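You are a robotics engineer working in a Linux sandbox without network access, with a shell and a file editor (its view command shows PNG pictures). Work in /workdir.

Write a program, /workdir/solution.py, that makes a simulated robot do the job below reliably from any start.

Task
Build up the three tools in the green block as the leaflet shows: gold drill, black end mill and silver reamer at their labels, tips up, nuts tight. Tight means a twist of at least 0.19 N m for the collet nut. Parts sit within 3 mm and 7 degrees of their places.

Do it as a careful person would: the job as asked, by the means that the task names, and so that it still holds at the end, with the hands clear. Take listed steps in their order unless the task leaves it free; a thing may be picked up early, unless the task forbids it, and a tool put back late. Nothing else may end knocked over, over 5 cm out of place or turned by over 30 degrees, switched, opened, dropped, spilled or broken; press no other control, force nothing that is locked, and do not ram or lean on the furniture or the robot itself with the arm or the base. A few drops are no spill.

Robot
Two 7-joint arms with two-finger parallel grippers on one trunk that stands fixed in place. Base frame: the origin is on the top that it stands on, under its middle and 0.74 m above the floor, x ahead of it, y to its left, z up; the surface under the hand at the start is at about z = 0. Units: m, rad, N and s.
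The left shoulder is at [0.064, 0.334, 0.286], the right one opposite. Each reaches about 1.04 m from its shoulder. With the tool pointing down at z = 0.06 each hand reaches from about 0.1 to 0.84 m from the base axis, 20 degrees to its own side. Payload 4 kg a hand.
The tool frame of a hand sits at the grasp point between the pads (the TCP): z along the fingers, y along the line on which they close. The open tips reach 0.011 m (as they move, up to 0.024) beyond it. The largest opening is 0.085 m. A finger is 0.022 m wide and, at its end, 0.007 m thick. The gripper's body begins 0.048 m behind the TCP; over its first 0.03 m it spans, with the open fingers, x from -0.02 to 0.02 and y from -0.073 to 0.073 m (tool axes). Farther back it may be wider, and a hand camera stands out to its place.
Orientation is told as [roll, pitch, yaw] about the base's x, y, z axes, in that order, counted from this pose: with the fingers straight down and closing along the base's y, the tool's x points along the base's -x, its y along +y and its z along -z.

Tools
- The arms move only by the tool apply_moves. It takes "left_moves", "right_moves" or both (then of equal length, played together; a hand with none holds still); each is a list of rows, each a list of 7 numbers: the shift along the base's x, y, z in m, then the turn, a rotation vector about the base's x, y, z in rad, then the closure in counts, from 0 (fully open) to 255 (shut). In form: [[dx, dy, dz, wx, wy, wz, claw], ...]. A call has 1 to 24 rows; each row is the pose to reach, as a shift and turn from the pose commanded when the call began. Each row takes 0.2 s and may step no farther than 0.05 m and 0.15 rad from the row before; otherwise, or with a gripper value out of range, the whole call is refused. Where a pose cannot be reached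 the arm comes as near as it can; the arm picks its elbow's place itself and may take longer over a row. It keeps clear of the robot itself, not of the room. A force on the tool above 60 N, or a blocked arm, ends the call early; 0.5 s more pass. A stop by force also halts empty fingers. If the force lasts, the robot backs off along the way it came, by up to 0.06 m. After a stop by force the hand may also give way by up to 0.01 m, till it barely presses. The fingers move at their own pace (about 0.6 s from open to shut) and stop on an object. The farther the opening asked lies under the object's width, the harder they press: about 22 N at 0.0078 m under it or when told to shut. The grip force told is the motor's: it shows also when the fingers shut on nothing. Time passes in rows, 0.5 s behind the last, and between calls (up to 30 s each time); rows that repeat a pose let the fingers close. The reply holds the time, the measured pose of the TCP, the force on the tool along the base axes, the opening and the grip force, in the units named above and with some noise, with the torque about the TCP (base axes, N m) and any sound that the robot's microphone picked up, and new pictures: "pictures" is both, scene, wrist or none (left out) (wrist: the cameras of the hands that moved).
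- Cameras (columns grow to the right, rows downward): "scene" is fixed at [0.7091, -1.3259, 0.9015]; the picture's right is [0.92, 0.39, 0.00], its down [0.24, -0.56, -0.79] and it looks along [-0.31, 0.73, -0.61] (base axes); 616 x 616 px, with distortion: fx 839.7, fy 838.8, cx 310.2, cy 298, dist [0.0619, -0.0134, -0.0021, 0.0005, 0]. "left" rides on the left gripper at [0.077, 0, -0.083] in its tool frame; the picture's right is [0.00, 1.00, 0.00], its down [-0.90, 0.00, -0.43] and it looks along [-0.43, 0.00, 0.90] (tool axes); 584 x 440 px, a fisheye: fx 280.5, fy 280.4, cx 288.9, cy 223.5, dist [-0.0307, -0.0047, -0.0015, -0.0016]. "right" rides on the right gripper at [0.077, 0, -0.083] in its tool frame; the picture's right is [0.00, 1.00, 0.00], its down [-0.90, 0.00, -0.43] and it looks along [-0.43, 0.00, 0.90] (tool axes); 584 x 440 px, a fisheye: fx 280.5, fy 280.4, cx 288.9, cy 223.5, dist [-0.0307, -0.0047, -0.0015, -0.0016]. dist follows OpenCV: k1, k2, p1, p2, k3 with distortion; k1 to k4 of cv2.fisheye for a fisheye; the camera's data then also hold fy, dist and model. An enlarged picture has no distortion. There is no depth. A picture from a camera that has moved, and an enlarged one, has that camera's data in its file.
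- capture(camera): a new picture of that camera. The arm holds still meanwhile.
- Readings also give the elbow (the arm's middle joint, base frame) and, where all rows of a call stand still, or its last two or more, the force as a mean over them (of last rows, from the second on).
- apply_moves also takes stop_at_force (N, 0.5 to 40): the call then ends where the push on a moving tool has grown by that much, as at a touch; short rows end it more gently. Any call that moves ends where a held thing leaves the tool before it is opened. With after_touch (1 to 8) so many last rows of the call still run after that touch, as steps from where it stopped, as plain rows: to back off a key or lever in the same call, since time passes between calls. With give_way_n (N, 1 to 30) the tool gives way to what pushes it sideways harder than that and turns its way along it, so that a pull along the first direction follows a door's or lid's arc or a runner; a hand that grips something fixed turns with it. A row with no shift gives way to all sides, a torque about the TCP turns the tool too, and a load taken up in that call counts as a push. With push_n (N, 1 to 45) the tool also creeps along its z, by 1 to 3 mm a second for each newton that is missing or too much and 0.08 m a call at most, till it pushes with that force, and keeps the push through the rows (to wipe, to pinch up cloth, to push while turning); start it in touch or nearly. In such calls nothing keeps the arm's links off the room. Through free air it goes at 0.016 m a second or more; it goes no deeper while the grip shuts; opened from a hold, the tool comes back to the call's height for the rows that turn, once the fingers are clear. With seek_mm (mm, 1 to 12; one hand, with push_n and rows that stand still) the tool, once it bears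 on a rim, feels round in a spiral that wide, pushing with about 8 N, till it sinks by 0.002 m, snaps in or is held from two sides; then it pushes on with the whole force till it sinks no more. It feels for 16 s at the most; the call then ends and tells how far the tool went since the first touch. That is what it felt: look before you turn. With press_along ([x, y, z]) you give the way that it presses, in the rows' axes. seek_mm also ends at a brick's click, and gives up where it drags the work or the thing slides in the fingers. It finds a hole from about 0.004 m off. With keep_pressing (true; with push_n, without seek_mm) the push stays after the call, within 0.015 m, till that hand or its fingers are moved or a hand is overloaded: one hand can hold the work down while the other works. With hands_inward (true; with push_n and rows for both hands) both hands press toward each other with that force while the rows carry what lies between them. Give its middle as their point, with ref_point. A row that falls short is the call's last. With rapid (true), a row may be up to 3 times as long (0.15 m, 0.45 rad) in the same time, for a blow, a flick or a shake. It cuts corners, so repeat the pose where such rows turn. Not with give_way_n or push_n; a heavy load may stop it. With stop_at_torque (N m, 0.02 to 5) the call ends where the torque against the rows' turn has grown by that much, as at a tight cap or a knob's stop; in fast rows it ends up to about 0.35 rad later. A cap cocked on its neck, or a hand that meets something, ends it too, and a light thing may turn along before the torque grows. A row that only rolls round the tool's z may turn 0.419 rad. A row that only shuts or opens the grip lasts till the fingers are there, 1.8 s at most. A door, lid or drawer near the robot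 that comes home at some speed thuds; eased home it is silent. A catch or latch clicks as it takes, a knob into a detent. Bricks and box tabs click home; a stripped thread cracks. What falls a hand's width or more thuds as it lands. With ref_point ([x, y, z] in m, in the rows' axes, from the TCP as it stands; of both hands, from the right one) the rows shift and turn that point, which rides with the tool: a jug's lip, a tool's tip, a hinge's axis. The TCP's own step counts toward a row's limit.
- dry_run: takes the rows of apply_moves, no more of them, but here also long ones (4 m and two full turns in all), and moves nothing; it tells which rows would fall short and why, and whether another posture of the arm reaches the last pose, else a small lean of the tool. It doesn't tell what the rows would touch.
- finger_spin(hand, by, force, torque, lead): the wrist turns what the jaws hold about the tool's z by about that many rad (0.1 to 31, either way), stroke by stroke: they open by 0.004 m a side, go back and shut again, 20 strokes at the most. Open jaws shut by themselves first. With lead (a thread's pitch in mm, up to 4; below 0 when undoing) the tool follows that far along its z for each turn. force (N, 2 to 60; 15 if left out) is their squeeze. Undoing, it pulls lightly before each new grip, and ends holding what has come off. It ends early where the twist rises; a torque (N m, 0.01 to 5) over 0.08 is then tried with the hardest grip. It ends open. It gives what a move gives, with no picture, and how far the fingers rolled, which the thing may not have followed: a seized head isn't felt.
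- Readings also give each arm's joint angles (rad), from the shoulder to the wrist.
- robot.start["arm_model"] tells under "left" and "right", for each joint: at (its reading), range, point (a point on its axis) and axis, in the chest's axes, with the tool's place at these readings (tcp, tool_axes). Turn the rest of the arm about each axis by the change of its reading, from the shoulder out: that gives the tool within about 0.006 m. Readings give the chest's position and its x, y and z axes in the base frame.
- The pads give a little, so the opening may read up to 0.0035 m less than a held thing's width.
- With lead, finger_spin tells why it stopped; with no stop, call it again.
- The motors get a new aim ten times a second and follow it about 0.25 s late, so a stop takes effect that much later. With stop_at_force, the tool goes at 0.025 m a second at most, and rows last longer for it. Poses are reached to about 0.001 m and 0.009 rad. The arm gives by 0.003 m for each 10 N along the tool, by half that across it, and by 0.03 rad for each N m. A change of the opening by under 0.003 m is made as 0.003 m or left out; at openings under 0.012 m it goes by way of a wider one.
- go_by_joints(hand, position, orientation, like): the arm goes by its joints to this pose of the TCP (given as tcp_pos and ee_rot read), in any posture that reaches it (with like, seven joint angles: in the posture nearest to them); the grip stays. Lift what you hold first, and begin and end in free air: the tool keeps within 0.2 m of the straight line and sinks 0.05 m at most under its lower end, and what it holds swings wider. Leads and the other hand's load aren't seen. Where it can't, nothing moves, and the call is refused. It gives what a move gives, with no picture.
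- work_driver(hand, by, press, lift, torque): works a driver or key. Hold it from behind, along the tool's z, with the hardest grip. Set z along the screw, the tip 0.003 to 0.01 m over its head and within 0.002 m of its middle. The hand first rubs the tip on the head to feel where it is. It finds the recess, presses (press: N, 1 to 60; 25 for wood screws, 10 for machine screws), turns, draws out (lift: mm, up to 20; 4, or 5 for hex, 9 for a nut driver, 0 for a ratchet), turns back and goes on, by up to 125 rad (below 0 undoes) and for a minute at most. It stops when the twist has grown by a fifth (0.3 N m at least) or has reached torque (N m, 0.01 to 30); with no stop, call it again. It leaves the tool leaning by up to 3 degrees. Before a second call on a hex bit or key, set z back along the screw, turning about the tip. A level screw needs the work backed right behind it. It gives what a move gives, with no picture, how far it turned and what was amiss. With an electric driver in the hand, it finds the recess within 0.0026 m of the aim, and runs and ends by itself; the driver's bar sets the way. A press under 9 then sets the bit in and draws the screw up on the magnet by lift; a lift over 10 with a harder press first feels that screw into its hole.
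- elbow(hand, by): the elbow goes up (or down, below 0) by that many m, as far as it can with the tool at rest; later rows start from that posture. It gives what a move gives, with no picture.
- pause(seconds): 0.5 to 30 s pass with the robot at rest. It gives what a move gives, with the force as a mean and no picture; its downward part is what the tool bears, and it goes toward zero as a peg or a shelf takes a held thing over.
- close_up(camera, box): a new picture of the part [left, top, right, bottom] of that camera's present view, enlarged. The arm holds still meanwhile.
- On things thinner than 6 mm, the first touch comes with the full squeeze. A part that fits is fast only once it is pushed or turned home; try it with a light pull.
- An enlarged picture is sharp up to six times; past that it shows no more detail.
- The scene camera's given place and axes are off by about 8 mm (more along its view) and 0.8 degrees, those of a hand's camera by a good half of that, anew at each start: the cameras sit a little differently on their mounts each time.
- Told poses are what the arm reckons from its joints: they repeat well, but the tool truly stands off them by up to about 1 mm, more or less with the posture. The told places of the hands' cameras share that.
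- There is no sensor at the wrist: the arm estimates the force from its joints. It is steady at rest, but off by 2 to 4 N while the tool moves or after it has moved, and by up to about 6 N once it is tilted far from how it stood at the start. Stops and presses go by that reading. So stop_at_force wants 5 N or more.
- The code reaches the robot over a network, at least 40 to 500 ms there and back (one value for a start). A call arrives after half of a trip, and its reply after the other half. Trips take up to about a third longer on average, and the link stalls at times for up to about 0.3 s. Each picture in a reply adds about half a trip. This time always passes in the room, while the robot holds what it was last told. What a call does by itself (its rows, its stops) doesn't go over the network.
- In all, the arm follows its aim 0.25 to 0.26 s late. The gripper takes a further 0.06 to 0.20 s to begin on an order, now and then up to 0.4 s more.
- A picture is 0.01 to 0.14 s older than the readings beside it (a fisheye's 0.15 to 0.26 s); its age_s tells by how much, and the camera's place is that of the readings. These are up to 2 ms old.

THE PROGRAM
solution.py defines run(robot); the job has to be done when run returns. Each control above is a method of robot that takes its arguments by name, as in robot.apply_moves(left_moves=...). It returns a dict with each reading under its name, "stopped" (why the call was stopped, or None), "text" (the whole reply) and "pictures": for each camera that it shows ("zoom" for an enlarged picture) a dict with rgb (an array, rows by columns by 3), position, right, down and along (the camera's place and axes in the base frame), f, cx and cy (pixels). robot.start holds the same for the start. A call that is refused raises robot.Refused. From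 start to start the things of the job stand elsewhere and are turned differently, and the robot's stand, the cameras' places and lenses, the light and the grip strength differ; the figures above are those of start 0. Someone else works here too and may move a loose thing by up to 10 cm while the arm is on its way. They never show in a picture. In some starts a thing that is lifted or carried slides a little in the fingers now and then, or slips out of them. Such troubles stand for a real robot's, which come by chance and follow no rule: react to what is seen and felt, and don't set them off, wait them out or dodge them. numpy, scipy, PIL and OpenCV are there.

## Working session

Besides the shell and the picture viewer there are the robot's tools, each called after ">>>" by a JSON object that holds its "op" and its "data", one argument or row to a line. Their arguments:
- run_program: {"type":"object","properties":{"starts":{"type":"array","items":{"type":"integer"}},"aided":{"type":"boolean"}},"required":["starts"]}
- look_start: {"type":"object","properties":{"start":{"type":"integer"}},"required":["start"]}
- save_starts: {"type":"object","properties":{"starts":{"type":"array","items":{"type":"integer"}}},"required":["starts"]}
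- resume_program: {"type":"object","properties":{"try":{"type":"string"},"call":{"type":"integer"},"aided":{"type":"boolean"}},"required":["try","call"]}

Start 0 reads:
time: 0.0
left_tcp_pos: [0.4577, -0.0449, 0.3747]
left_ee_rot: [-0.002, 0.002, 0.0]
left_ft_force: [0.0, 0.0, 0.0]
left_torque: [0.0, 0.0, 0.0]
left_gripper_width: 0.0853
left_gripper_force: 0.1
left_joint angles: [0.752, 0.597, -0.002, 0.813, 0.0, 1.731, 2.388]
left_elbow: [0.2371, 0.1718, 0.6342]
right_tcp_pos: [0.4128, -0.4921, 0.3221]
right_ee_rot: [0.0, 0.0, 0.0]
right_ft_force: [0.0, 0.0, 0.0]
right_torque: [0.0, 0.0, 0.0]
right_gripper_width: 0.0853
right_gripper_force: 0.0
right_joint angles: [0.269, 0.241, 0.899, 1.616, -0.192, 1.375, -2.487]
right_elbow: [0.1639, -0.3101, 0.693]
chest position: [-0.0, -0.0001, 0.2858]
chest axes: [[1.0, 0.0, 0.0], [0.0, 1.0, 0.0], [0.0, 0.0, 1.0]]
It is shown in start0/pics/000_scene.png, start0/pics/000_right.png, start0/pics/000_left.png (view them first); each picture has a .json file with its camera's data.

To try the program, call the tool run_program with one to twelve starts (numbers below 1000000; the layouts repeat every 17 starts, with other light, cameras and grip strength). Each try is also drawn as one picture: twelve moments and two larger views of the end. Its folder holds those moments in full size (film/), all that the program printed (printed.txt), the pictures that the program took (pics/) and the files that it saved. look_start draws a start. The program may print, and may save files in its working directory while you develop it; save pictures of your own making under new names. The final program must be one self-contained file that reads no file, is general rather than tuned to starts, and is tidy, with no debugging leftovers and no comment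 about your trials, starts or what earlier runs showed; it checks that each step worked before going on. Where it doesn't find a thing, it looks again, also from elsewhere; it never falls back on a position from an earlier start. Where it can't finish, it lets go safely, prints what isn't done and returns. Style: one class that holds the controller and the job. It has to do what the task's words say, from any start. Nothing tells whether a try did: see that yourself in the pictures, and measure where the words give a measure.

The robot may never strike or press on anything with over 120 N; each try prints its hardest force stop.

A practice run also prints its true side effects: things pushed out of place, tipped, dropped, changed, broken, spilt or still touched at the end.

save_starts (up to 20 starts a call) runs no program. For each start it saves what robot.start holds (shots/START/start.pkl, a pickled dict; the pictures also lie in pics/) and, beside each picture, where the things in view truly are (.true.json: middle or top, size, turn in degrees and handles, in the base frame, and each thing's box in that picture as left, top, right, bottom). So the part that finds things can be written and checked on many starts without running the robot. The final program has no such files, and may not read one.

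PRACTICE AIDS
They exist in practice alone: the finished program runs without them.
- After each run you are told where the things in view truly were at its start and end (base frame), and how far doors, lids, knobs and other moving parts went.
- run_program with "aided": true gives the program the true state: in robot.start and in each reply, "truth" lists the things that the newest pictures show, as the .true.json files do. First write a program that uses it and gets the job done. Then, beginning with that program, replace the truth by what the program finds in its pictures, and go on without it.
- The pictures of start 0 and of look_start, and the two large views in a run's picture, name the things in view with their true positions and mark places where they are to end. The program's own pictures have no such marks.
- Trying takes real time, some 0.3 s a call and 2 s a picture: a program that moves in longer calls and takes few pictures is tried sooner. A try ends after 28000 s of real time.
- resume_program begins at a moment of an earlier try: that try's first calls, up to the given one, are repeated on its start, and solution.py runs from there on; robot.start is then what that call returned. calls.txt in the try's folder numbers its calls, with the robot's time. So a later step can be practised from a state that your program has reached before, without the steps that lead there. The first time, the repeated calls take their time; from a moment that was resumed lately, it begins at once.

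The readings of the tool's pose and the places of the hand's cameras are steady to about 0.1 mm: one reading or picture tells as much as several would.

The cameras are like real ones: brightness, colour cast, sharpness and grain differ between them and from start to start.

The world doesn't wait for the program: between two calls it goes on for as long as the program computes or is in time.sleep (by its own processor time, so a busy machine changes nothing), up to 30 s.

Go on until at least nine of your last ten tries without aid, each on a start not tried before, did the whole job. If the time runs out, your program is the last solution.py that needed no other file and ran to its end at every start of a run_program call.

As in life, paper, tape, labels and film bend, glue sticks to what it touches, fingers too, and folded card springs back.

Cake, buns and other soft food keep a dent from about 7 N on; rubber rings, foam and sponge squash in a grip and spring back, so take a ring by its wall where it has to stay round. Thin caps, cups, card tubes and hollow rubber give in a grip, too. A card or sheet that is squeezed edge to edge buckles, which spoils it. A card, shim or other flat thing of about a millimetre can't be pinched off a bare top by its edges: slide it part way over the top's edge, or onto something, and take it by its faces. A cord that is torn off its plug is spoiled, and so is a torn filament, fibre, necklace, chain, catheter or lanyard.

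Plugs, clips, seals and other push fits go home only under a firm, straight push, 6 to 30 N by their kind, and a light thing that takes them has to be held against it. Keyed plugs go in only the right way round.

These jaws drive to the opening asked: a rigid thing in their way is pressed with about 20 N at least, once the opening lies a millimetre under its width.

```bash
cd /workdir; ls -laR . | head -50; cat start0/pics/*.json; nproc; python3 -c "import cv2,scipy,numpy;print(cv2.__version__,scipy.__version__,numpy.__version__)"
```

```text
.:
total 16
drwxr-xr-x  4 agent agent 4096 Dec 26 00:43 .
drwxr-xr-x 22 root  root  4096 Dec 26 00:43 ..
drwxr-xr-x  2 agent agent 4096 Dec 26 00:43 pics
drwxr-xr-x  3 agent agent 4096 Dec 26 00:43 start0

./pics:
total 8
drwxr-xr-x 2 agent agent 4096 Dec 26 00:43 .
drwxr-xr-x 4 agent agent 4096 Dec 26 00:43 ..

./start0:
total 12
drwxr-xr-x 3 agent agent 4096 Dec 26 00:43 .
drwxr-xr-x 4 agent agent 4096 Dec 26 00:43 ..
drwxr-xr-x 2 agent agent 4096 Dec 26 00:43 pics

./start0/pics:
total 1344
drwxr-xr-x 2 agent agent   4096 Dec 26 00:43 .
drwxr-xr-x 3 agent agent   4096 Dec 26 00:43 ..
-rw-r--r-- 1 agent agent    271 Jan  1  1970 000_left.json
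-rw-r--r-- 1 agent agent 418637 Jan  1  1970 000_left.png
-rw-r--r-- 1 agent agent    272 Jan  1  1970 000_right.json
-rw-r--r-- 1 agent agent 385229 Jan  1  1970 000_right.png
-rw-r--r-- 1 agent agent    273 Jan  1  1970 000_scene.json
-rw-r--r-- 1 agent agent 540782 Jan  1  1970 000_scene.png
{"position": [0.3811, -0.045, 0.4575], "right": [-0.0002, 1.0, 0.0003], "down": [0.9034, 0.0, 0.4287], "along": [0.4287, 0.0003, -0.9034], "f": 280.5, "cx": 288.9, "cy": 223.5, "fy": 280.4, "dist": [-0.0307, -0.0047, -0.0015, -0.0016], "model": "fisheye", "age_s": 0.234}{"position": [0.3356, -0.4924, 0.4056], "right": [-0.0004, 1.0, 0.0009], "down": [0.9023, 0.0, 0.4311], "along": [0.4311, 0.0009, -0.9023], "f": 280.5, "cx": 288.9, "cy": 223.5, "fy": 280.4, "dist": [-0.0307, -0.0047, -0.0015, -0.0016], "model": "fisheye", "age_s": 0.184}{"position": [0.7091, -1.3259, 0.9015], "right": [0.9216, 0.3882, 0.0], "down": [0.238, -0.5649, -0.7901], "along": [-0.3067, 0.7281, -0.613], "f": 839.7, "cx": 310.2, "cy": 298.0, "fy": 838.8, "dist": [0.0619, -0.0134, -0.0021, 0.0005, 0], "model": "radial", "age_s": 0.1}2
4.12.0 1.16.1 2.3.5
```

View /workdir/start0/pics/000_scene.png

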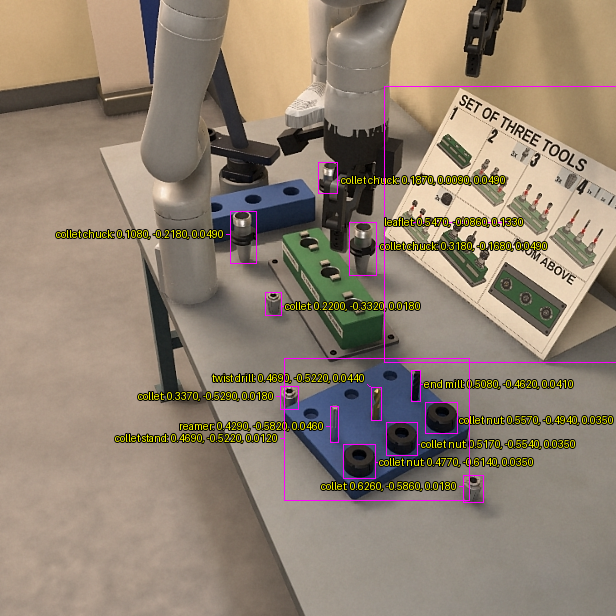

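View /workdir/start0/pics/000_right.png

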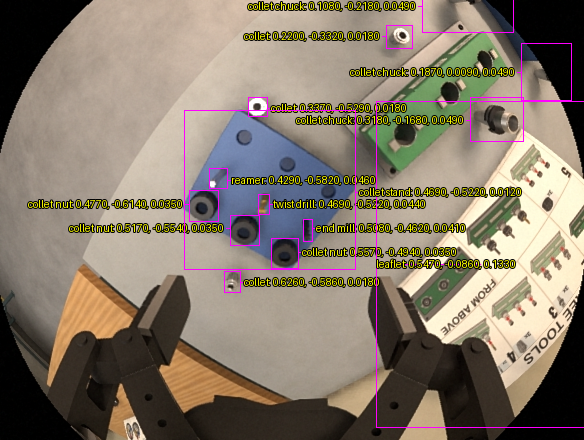

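View /workdir/start0/pics/000_left.png

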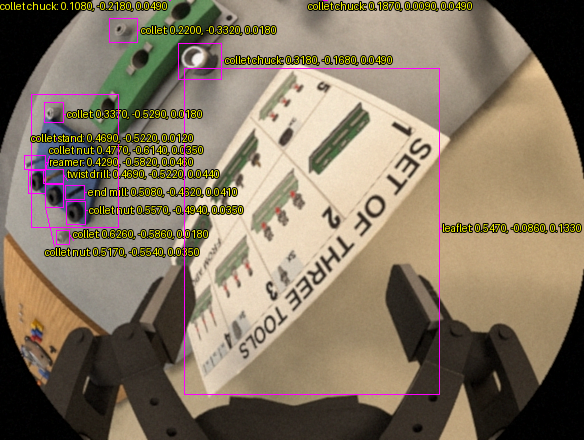

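>>> {"op": "save_starts", "data": {
  "starts": [0,1,2,3,4,5,6,7,8,9,10,11,12,13,14,15,16]
}}

```text
shots/0: start.pkl, pics/000_scene.true.json, pics/000_right.true.json, pics/000_left.true.json
shots/1: start.pkl, pics/000_scene.true.json, pics/000_right.true.json, pics/000_left.true.json
shots/2: start.pkl, pics/000_scene.true.json, pics/000_right.true.json, pics/000_left.true.json
shots/3: start.pkl, pics/000_scene.true.json, pics/000_right.true.json, pics/000_left.true.json
shots/4: start.pkl, pics/000_scene.true.json, pics/000_right.true.json, pics/000_left.true.json
shots/5: start.pkl, pics/000_scene.true.json, pics/000_right.true.json, pics/000_left.true.json
shots/6: start.pkl, pics/000_scene.true.json, pics/000_right.true.json, pics/000_left.true.json
shots/7: start.pkl, pics/000_scene.true.json, pics/000_right.true.json, pics/000_left.true.json
shots/8: start.pkl, pics/000_scene.true.json, pics/000_right.true.json, pics/000_left.true.json
shots/9: start.pkl, pics/000_scene.true.json, pics/000_right.true.json, pics/000_left.true.json
shots/10: start.pkl, pics/000_scene.true.json, pics/000_right.true.json, pics/000_left.true.json
shots/11: start.pkl, pics/000_scene.true.json, pics/000_right.true.json, pics/000_left.true.json
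shots/12: start.pkl, pics/000_scene.true.json, pics/000_right.true.json, pics/000_left.true.json
shots/13: start.pkl, pics/000_scene.true.json, pics/000_right.true.json, pics/000_left.true.json
shots/14: start.pkl, pics/000_scene.true.json, pics/000_right.true.json, pics/000_left.true.json
shots/15: start.pkl, pics/000_scene.true.json, pics/000_right.true.json, pics/000_left.true.json
shots/16: start.pkl, pics/000_scene.true.json, pics/000_right.true.json, pics/000_left.true.json
```

```bash
cd /workdir; cat > solution.py <<'E'
import numpy as np
from PIL import Image
def run(robot):
    s=robot.start
    print({k:(v if k!='pictures' else list(v)) for k,v in s.items()})
    for n,b in dict(l=[380,80,616,370],l1=[420,100,520,200],l2=[460,130,560,230],l3=[500,150,600,250],l4=[530,180,616,280],l5=[385,170,485,270],l6=[420,200,520,300],l7=[475,245,585,355],g=[260,210,410,360],st=[270,350,490,510],c=[220,200,280,270],b=[190,150,350,270]).items():
        r=robot.close_up(camera='scene',box=b)
        Image.fromarray(r['pictures']['zoom']['rgb']).save('z_%s.png'%n)
    print({k:(v if k!='pictures' else {a:{c:(d if c!='rgb' else d.shape) for c,d in b.items()} for a,b in v.items()}) for k,v in r.items()})
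E
```

```text
(no output)
```

>>> {"op": "run_program", "data": {
  "starts": [0],
  "aided": true
}}

```text
start 0: the program ran to its end; ended at 6 s after 12 calls; force stops 0; side effects: none; picture: runs/002_start0/film.png
truly, at the start (base frame, m): collet chuck middle [0.187, 0.009, 0.049], turned -23.0 degrees; collet middle [0.22, -0.332, 0.018], turned 100.0 degrees; twist drill middle [0.469, -0.522, 0.044], turned -34.0 degrees; collet chuck middle [0.318, -0.168, 0.049], turned -52.0 degrees; collet middle [0.626, -0.586, 0.018], turned 29.0 degrees; end mill middle [0.508, -0.462, 0.041], turned -34.0 degrees; collet chuck middle [0.108, -0.218, 0.049], turned -8.0 degrees; collet middle [0.337, -0.529, 0.018], turned -154.0 degrees; reamer middle [0.429, -0.582, 0.046], turned -34.0 degrees; collet nut middle [0.477, -0.614, 0.035], turned -34.0 degrees; collet nut middle [0.517, -0.554, 0.035], turned -34.0 degrees; collet nut middle [0.557, -0.494, 0.035], turned -34.0 degrees; leaflet middle [0.547, -0.086, 0.133], turned -35.0 degrees; collet stand middle [0.469, -0.522, 0.012], turned -34.0 degrees
truly, at the end (base frame, m): collet chuck middle [0.187, 0.009, 0.049], turned -23.0 degrees; collet middle [0.22, -0.332, 0.018], turned 100.0 degrees; twist drill middle [0.469, -0.522, 0.044], turned -34.0 degrees; collet chuck middle [0.318, -0.168, 0.049], turned -52.0 degrees; collet middle [0.626, -0.586, 0.018], turned 29.0 degrees; end mill middle [0.508, -0.462, 0.041], turned -34.0 degrees; collet chuck middle [0.108, -0.218, 0.049], turned -8.0 degrees; collet middle [0.337, -0.529, 0.018], turned -154.0 degrees; reamer middle [0.429, -0.582, 0.046], turned -34.0 degrees; collet nut middle [0.477, -0.614, 0.035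], turned -34.0 degrees; collet nut middle [0.517, -0.554, 0.035], turned -34.0 degrees; collet nut middle [0.557, -0.494, 0.035], turned -34.0 degrees; leaflet middle [0.547, -0.086, 0.133], turned -35.0 degrees; collet stand middle [0.469, -0.522, 0.012], turned -34.0 degrees
2, 0.0363], 'tool_axes': [[-1.0, -0.0005, -0.0009], [-0.0005, 1.0, -0.0007], [0.0009, -0.0007, -1.0]]}}}
{'stopped': None, 'text': '3.85 times; it has an f, cx and cy of its own', '3.85 times; it has an f, cx and cy of its own': '', 'truth': [{'name': 'collet chuck', 'centre': [0.187, 0.009, 0.049], 'size': [0.043, 0.046, 0.098], 'yaw': -23.0, 'tilt': 0, 'foot_top_z': [0.0, 0.098]}, {'name': 'collet', 'centre': [0.22, -0.332, 0.018], 'size': [0.025, 0.025, 0.035], 'yaw': 100.0, 'tilt': 0, 'foot_top_z': [0.0, 0.035]}, {'name': 'twist drill', 'centre': [0.469, -0.522, 0.044], 'size': [0.01, 0.01, 0.076], 'yaw': -34.0, 'tilt': 0, 'foot_top_z': [0.006, 0.082]}, {'name': 'collet chuck', 'centre': [0.318, -0.168, 0.049], 'size': [0.043, 0.046, 0.098], 'yaw': -52.0, 'tilt': 0, 'foot_top_z': [0.0, 0.098]}, {'name': 'collet', 'centre': [0.626, -0.586, 0.018], 'size': [0.025, 0.025, 0.035], 'yaw': 29.0, 'tilt': 0, 'foot_top_z': [0.0, 0.035]}, {'name': 'end mill', 'centre': [0.508, -0.462, 0.041], 'size': [0.01, 0.01, 0.07], 'yaw': -34.0, 'tilt': 0, 'foot_top_z': [0.006, 0.076]}, {'name': 'collet chuck', 'centre': [0.108, -0.218, 0.049], 'size': [0.043, 0.046, 0.098], 'yaw': -8.0, 'tilt': 0, 'foot_top_z': [0.0, 0.098]}, {'name': 'collet', 'centre': [0.337, -0.529, 0.018], 'size': [0.025, 0.025, 0.035], 'yaw': -154.0, 'tilt': 0, 'foot_top_z': [0.0, 0.035]}, {'name': 'reamer', 'centre': [0.429, -0.582, 0.046], 'size': [0.01, 0.01, 0.08], 'yaw': -34.0, 'tilt': 0, 'foot_top_z': [0.006, 0.086]}, {'name': 'collet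 nut', 'centre': [0.477, -0.614, 0.035], 'size': [0.042, 0.042, 0.022], 'yaw': -34.0, 'tilt': 0, 'foot_top_z': [0.024, 0.046]}, {'name': 'collet nut', 'centre': [0.517, -0.554, 0.035], 'size': [0.042, 0.042, 0.022], 'yaw': -34.0, 'tilt': 0, 'foot_top_z': [0.024, 0.046]}, {'name': 'collet nut', 'centre': [0.557, -0.494, 0.035], 'size': [0.042, 0.042, 0.022], 'yaw': -34.0, 'tilt': 0, 'foot_top_z': [0.024, 0.046]}, {'name': 'leaflet', 'centre': [0.547, -0.086, 0.133], 'size': [0.42, 0.193, 0.265], 'yaw': -35.0, 'tilt': 0, 'foot_top_z': [0.0, 0.265]}, {'name': 'collet stand', 'centre': [0.469, -0.522, 0.012], 'size': [0.176, 0.204, 0.024], 'yaw': -34.0, 'tilt': 0, 'foot_top_z': [0.0, 0.024]}], 'pictures': {'zoom': {'position': array([ 0.7091, -1.3259,  0.9015]), 'right': array([0.9216, 0.3882, 0.    ]), 'down': array([ 0.238 , -0.5649, -0.7901]), 'along': array([-0.3067,  0.7281, -0.613 ]), 'f': 3236.2, 'cx': 462.5, 'cy': 646.4, 'age_s': 0.117, 'rgb': (616, 616, 3)}}}
```

```bash
cd /workdir; ls runs/* runs/*/* | head -60; cat runs/002_start0/printed.txt | cut -c1-7000 | head -c 9000; cat runs/002_start0/calls.txt
```

```text
runs/002_start0/calls.txt
runs/002_start0/film.png
runs/002_start0/printed.txt
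runs/002_start0/solution.py
runs/002_start0/z_b.png
runs/002_start0/z_c.png
runs/002_start0/z_g.png
runs/002_start0/z_l.png
runs/002_start0/z_l1.png
runs/002_start0/z_l2.png
runs/002_start0/z_l3.png
runs/002_start0/z_l4.png
runs/002_start0/z_l5.png
runs/002_start0/z_l6.png
runs/002_start0/z_l7.png
runs/002_start0/z_st.png

runs/002_start0:
calls.txt
film
film.png
pics
printed.txt
solution.py
z_b.png
z_c.png
z_g.png
z_l.png
z_l1.png
z_l2.png
z_l3.png
z_l4.png
z_l5.png
z_l6.png
z_l7.png
z_st.png

runs/002_start0/film:
00_0s.png
01_0s.png
02_0s.png
03_6s.png
04_6s.png
05_6s.png
06_6s.png
07_6s.png
08_6s.png
09_6s.png
10_6s.png
11_6s.png

runs/002_start0/pics:
000_left.json
000_left.png
000_right.json
000_right.png
000_scene.json
000_scene.png
001_zoom.json
001_zoom.png
{'stopped': None, 'text': 'time: 0.0\nleft_tcp_pos: [0.4577, -0.0449, 0.3747]\nleft_ee_rot: [-0.002, 0.002, 0.0]\nleft_ft_force: [0.0, 0.0, 0.0]\nleft_torque: [0.0, 0.0, 0.0]\nleft_gripper_width: 0.0853\nleft_gripper_force: 0.1\nleft_joint angles: [0.752, 0.597, -0.002, 0.813, 0.0, 1.731, 2.388]\nleft_elbow: [0.2371, 0.1718, 0.6342]\nright_tcp_pos: [0.4128, -0.4921, 0.3221]\nright_ee_rot: [0.0, 0.0, 0.0]\nright_ft_force: [0.0, 0.0, 0.0]\nright_torque: [0.0, 0.0, 0.0]\nright_gripper_width: 0.0853\nright_gripper_force: 0.0\nright_joint angles: [0.269, 0.241, 0.899, 1.616, -0.192, 1.375, -2.487]\nright_elbow: [0.1639, -0.3101, 0.693]\nchest position: [-0.0, -0.0001, 0.2858]\nchest axes: [[1.0, 0.0, 0.0], [0.0, 1.0, 0.0], [0.0, 0.0, 1.0]]', 'time': 0.0, 'left_tcp_pos': [0.4577, -0.0449, 0.3747], 'left_ee_rot': [-0.002, 0.002, 0.0], 'left_ft_force': [0.0, 0.0, 0.0], 'left_torque': [0.0, 0.0, 0.0], 'left_gripper_width': 0.0853, 'left_gripper_force': 0.1, 'left_joint angles': [0.752, 0.597, -0.002, 0.813, 0.0, 1.731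, 2.388], 'left_elbow': [0.2371, 0.1718, 0.6342], 'right_tcp_pos': [0.4128, -0.4921, 0.3221], 'right_ee_rot': [0.0, 0.0, 0.0], 'right_ft_force': [0.0, 0.0, 0.0], 'right_torque': [0.0, 0.0, 0.0], 'right_gripper_width': 0.0853, 'right_gripper_force': 0.0, 'right_joint angles': [0.269, 0.241, 0.899, 1.616, -0.192, 1.375, -2.487], 'right_elbow': [0.1639, -0.3101, 0.693], 'chest position': [-0.0, -0.0001, 0.2858], 'chest axes': [[1.0, 0.0, 0.0], [0.0, 1.0, 0.0], [0.0, 0.0, 1.0]], 'truth': [{'name': 'collet chuck', 'centre': [0.187, 0.009, 0.049], 'size': [0.043, 0.046, 0.098], 'yaw': -23.0, 'tilt': 0, 'foot_top_z': [0.0, 0.098]}, {'name': 'collet', 'centre': [0.22, -0.332, 0.018], 'size': [0.025, 0.025, 0.035], 'yaw': 100.0, 'tilt': 0, 'foot_top_z': [0.0, 0.035]}, {'name': 'twist drill', 'centre': [0.469, -0.522, 0.044], 'size': [0.01, 0.01, 0.076], 'yaw': -34.0, 'tilt': 0, 'foot_top_z': [0.006, 0.082]}, {'name': 'collet chuck', 'centre': [0.318, -0.168, 0.049], 'size': [0.043, 0.046, 0.098], 'yaw': -52.0, 'tilt': 0, 'foot_top_z': [0.0, 0.098]}, {'name': 'collet', 'centre': [0.626, -0.586, 0.018], 'size': [0.025, 0.025, 0.035], 'yaw': 29.0, 'tilt': 0, 'foot_top_z': [0.0, 0.035]}, {'name': 'end mill', 'centre': [0.508, -0.462, 0.041], 'size': [0.01, 0.01, 0.07], 'yaw': -34.0, 'tilt': 0, 'foot_top_z': [0.006, 0.076]}, {'name': 'collet chuck', 'centre': [0.108, -0.218, 0.049], 'size': [0.043, 0.046, 0.098], 'yaw': -8.0, 'tilt': 0, 'foot_top_z': [0.0, 0.098]}, {'name': 'collet', 'centre': [0.337, -0.529, 0.018], 'size': [0.025, 0.025, 0.035], 'yaw': -154.0, 'tilt': 0, 'foot_top_z': [0.0, 0.035]}, {'name': 'reamer', 'centre': [0.429, -0.582, 0.046], 'size': [0.01, 0.01, 0.08], 'yaw': -34.0, 'tilt': 0, 'foot_top_z': [0.006, 0.086]}, {'name': 'collet nut', 'centre': [0.477, -0.614,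 0.035], 'size': [0.042, 0.042, 0.022], 'yaw': -34.0, 'tilt': 0, 'foot_top_z': [0.024, 0.046]}, {'name': 'collet nut', 'centre': [0.517, -0.554, 0.035], 'size': [0.042, 0.042, 0.022], 'yaw': -34.0, 'tilt': 0, 'foot_top_z': [0.024, 0.046]}, {'name': 'collet nut', 'centre': [0.557, -0.494, 0.035], 'size': [0.042, 0.042, 0.022], 'yaw': -34.0, 'tilt': 0, 'foot_top_z': [0.024, 0.046]}, {'name': 'leaflet', 'centre': [0.547, -0.086, 0.133], 'size': [0.42, 0.193, 0.265], 'yaw': -35.0, 'tilt': 0, 'foot_top_z': [0.0, 0.265]}, {'name': 'collet stand', 'centre': [0.469, -0.522, 0.012], 'size': [0.176, 0.204, 0.024], 'yaw': -34.0, 'tilt': 0, 'foot_top_z': [0.0, 0.024]}], 'pictures': ['scene', 'right', 'left'], 'arm_model': {'left': {'at': [0.75136, 0.59708, -0.00244, 0.81297, -0.00087, 1.73189, 2.38796], 'range': [[-3.05433, 3.05433], [-2.19911, 2.19911], [-3.05433, 3.05433], [0.03491, 2.53073], [-3.05433, 3.05433], [-2.04204, 2.04204], [-3.05433, 3.05433]], 'point': [[0.06, 0.33, -0.1283], [0.0637, 0.3339, 0.0], [0.1544, 0.2578, 0.174], [0.2365, 0.1725, 0.348], [0.3822, 0.0271, 0.3814], [0.4584, -0.0446, 0.3984], [0.458, -0.0449, 0.2309]], 'axis': [[0.0, 0.0, -1.0], [0.6827, 0.7307, 0.0], [0.4108, -0.3838, 0.827], [0.6842, 0.7293, -0.0014], [0.7201, -0.6752, 0.1601], [0.6843, 0.7292, -0.0022], [-0.0017, -0.0015, -1.0]], 'slides': [False, False, False, False, False, False, False], 'tcp': [0.4577, -0.0451, 0.0889], 'tool_axes': [[-1.0, -0.0001, 0.0017], [-0.0001, 1.0, -0.0015], [-0.0017, -0.0015, -1.0]]}, 'right': {'at': [0.26843, 0.24086, 0.89884, 1.61617, -0.19129, 1.37602, -2.48779], 'range': [[-3.05433, 3.05433], [-2.19911, 2.19911], [-3.05433, 3.05433], [0.03491, 2.53073], [-3.05433, 3.05433], [-2.04204, 2.04204], [-3.05433, 3.05433]], 'point': [[0.06, -0.33, -0.1283], [0.0614, -0.3352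, 0.0], [0.1115, -0.328, 0.2043], [0.1635, -0.3096, 0.4075], [0.3295, -0.4288, 0.3662], [0.4122, -0.4919, 0.3458], [0.4124, -0.4918, 0.1783]], 'axis': [[0.0, 0.0, 1.0], [-0.2653, 0.9642, 0.0], [-0.23, -0.0633, -0.9711], [0.5677, 0.8018, -0.1867], [-0.7792, 0.5965, 0.1924], [0.6079, 0.7941, -0.0001], [-0.0009, 0.0007, 1.0]], 'slides': [False, False, False, False, False, False, False], 'tcp': [0.4126, -0.492, 0.0363], 'tool_axes': [[-1.0, -0.0005, -0.0009], [-0.0005, 1.0, -0.0007], [0.0009, -0.0007, -1.0]]}}}
{'stopped': None, 'text': '3.85 times; it has an f, cx and cy of its own', '3.85 times; it has an f, cx and cy of its own': '', 'truth': [{'name': 'collet chuck', 'centre': [0.187, 0.009, 0.049], 'size': [0.043, 0.046, 0.098], 'yaw': -23.0, 'tilt': 0, 'foot_top_z': [0.0, 0.098]}, {'name': 'collet', 'centre': [0.22, -0.332, 0.018], 'size': [0.025, 0.025, 0.035], 'yaw': 100.0, 'tilt': 0, 'foot_top_z': [0.0, 0.035]}, {'name': 'twist drill', 'centre': [0.469, -0.522, 0.044], 'size': [0.01, 0.01, 0.076], 'yaw': -34.0, 'tilt': 0, 'foot_top_z': [0.006, 0.082]}, {'name': 'collet chuck', 'centre': [0.318, -0.168, 0.049], 'size': [0.043, 0.046, 0.098], 'yaw': -52.0, 'tilt': 0, 'foot_top_z': [0.0, 0.098]}, {'name': 'collet', 'centre': [0.626, -0.586, 0.018], 'size': [0.025, 0.025, 0.035], 'yaw': 29.0, 'tilt': 0, 'foot_top_z': [0.0, 0.035]}, {'name': 'end mill', 'centre': [0.508, -0.462, 0.041], 'size': [0.01, 0.01, 0.07], 'yaw': -34.0, 'tilt': 0, 'foot_top_z': [0.006, 0.076]}, {'name': 'collet chuck', 'centre': [0.108, -0.218, 0.049], 'size': [0.043, 0.046, 0.098], 'yaw': -8.0, 'tilt': 0, 'foot_top_z': [0.0, 0.098]}, {'name': 'collet', 'centre': [0.337, -0.529, 0.018], 'size': [0.025, 0.025, 0.035], 'yaw': -154.0, 'tilt': 0, 'foot_top_z': [0.0, 0.035]}, {'name': 'reamer', 'centre':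 [0.429, -0.582, 0.046], 'size': [0.01, 0.01, 0.08], 'yaw': -34.0, 'tilt': 0, 'foot_top_z': [0.006, 0.086]}, {'name': 'collet nut', 'centre': [0.477, -0.614, 0.035], 'size': [0.042, 0.042, 0.022], 'yaw': -34.0, 'tilt': 0, 'foot_top_z': [0.024, 0.046]}, {'name': 'collet nut', 'centre': [0.517, -0.554, 0.035], 'size': [0.042, 0.042, 0.022], 'yaw': -34.0, 'tilt': 0, 'foot_top_z': [0.024, 0.046]}, {'name': 'collet nut', 'centre': [0.557, -0.494, 0.035], 'size': [0.042, 0.042, 0.022], 'yaw': -34.0, 'tilt': 0, 'foot_top_z': [0.024, 0.046]}, {'name': 'leaflet', 'centre': [0.547, -0.086, 0.133], 'size': [0.42, 0.193, 0.265], 'yaw': -35.0, 'tilt': 0, 'foot_top_z': [0.0, 0.265]}, {'name': 'collet stand', 'centre': [0.469, -0.522, 0.012], 'size': [0.176, 0.204, 0.024], 'yaw': -34.0, 'tilt': 0, 'foot_top_z': [0.0, 0.024]}], 'pictures': {'zoom': {'position': array([ 0.7091, -1.3259,  0.9015]), 'right': array([0.9216, 0.3882, 0.    ]), 'down': array([ 0.238 , -0.5649, -0.7901]), 'along': array([-0.3067,  0.7281, -0.613 ]), 'f': 3236.2, 'cx': 462.5, 'cy': 646.4, 'age_s': 0.117, 'rgb': (616, 616, 3)}}}
1 0.1 s close_up
2 0.6 s close_up
3 1.1 s close_up
4 1.6 s close_up
5 2.1 s close_up
6 2.6 s close_up
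7 3.1 s close_up
8 3.5 s close_up
9 4.0 s close_up
10 4.5 s close_up
11 5.0 s close_up
12 5.5 s close_up
```

View /workdir/runs/002_start0/z_l.png

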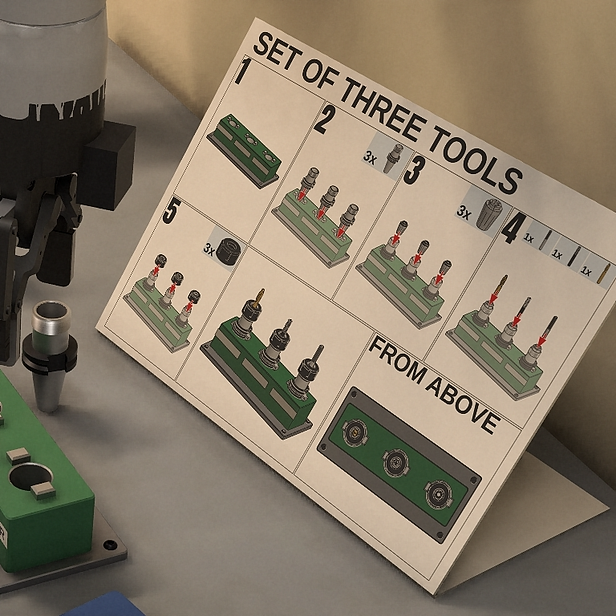

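```bash
cd /workdir; cat > mont.py <<'E'
import sys
from PIL import Image
def mont(files,out,cols=3,size=None):
    ims=[Image.open(f).convert('RGB') if isinstance(f,str) else Image.fromarray(f) for f in files]
    if size: ims=[i.resize((size,int(i.height*size/i.width)),Image.LANCZOS) for i in ims]
    w=max(i.width for i in ims);h=max(i.height for i in ims)
    rows=(len(ims)+cols-1)//cols
    m=Image.new('RGB',(w*cols,h*rows))
    for k,i in enumerate(ims): m.paste(i,(k%cols*w,k//cols*h))
    m.save(out)
if __name__=='__main__':
    mont(sys.argv[4:],sys.argv[1],int(sys.argv[2]),int(sys.argv[3]) or None)
E
cd runs/002_start0; python3 ../../mont.py /tmp/a.png 3 0 z_l[1-6].png;python3 ../../mont.py /tmp/b.png 3 0 z_l7.png z_g.png z_st.png z_c.png z_b.png
```

```text
(no output)
```

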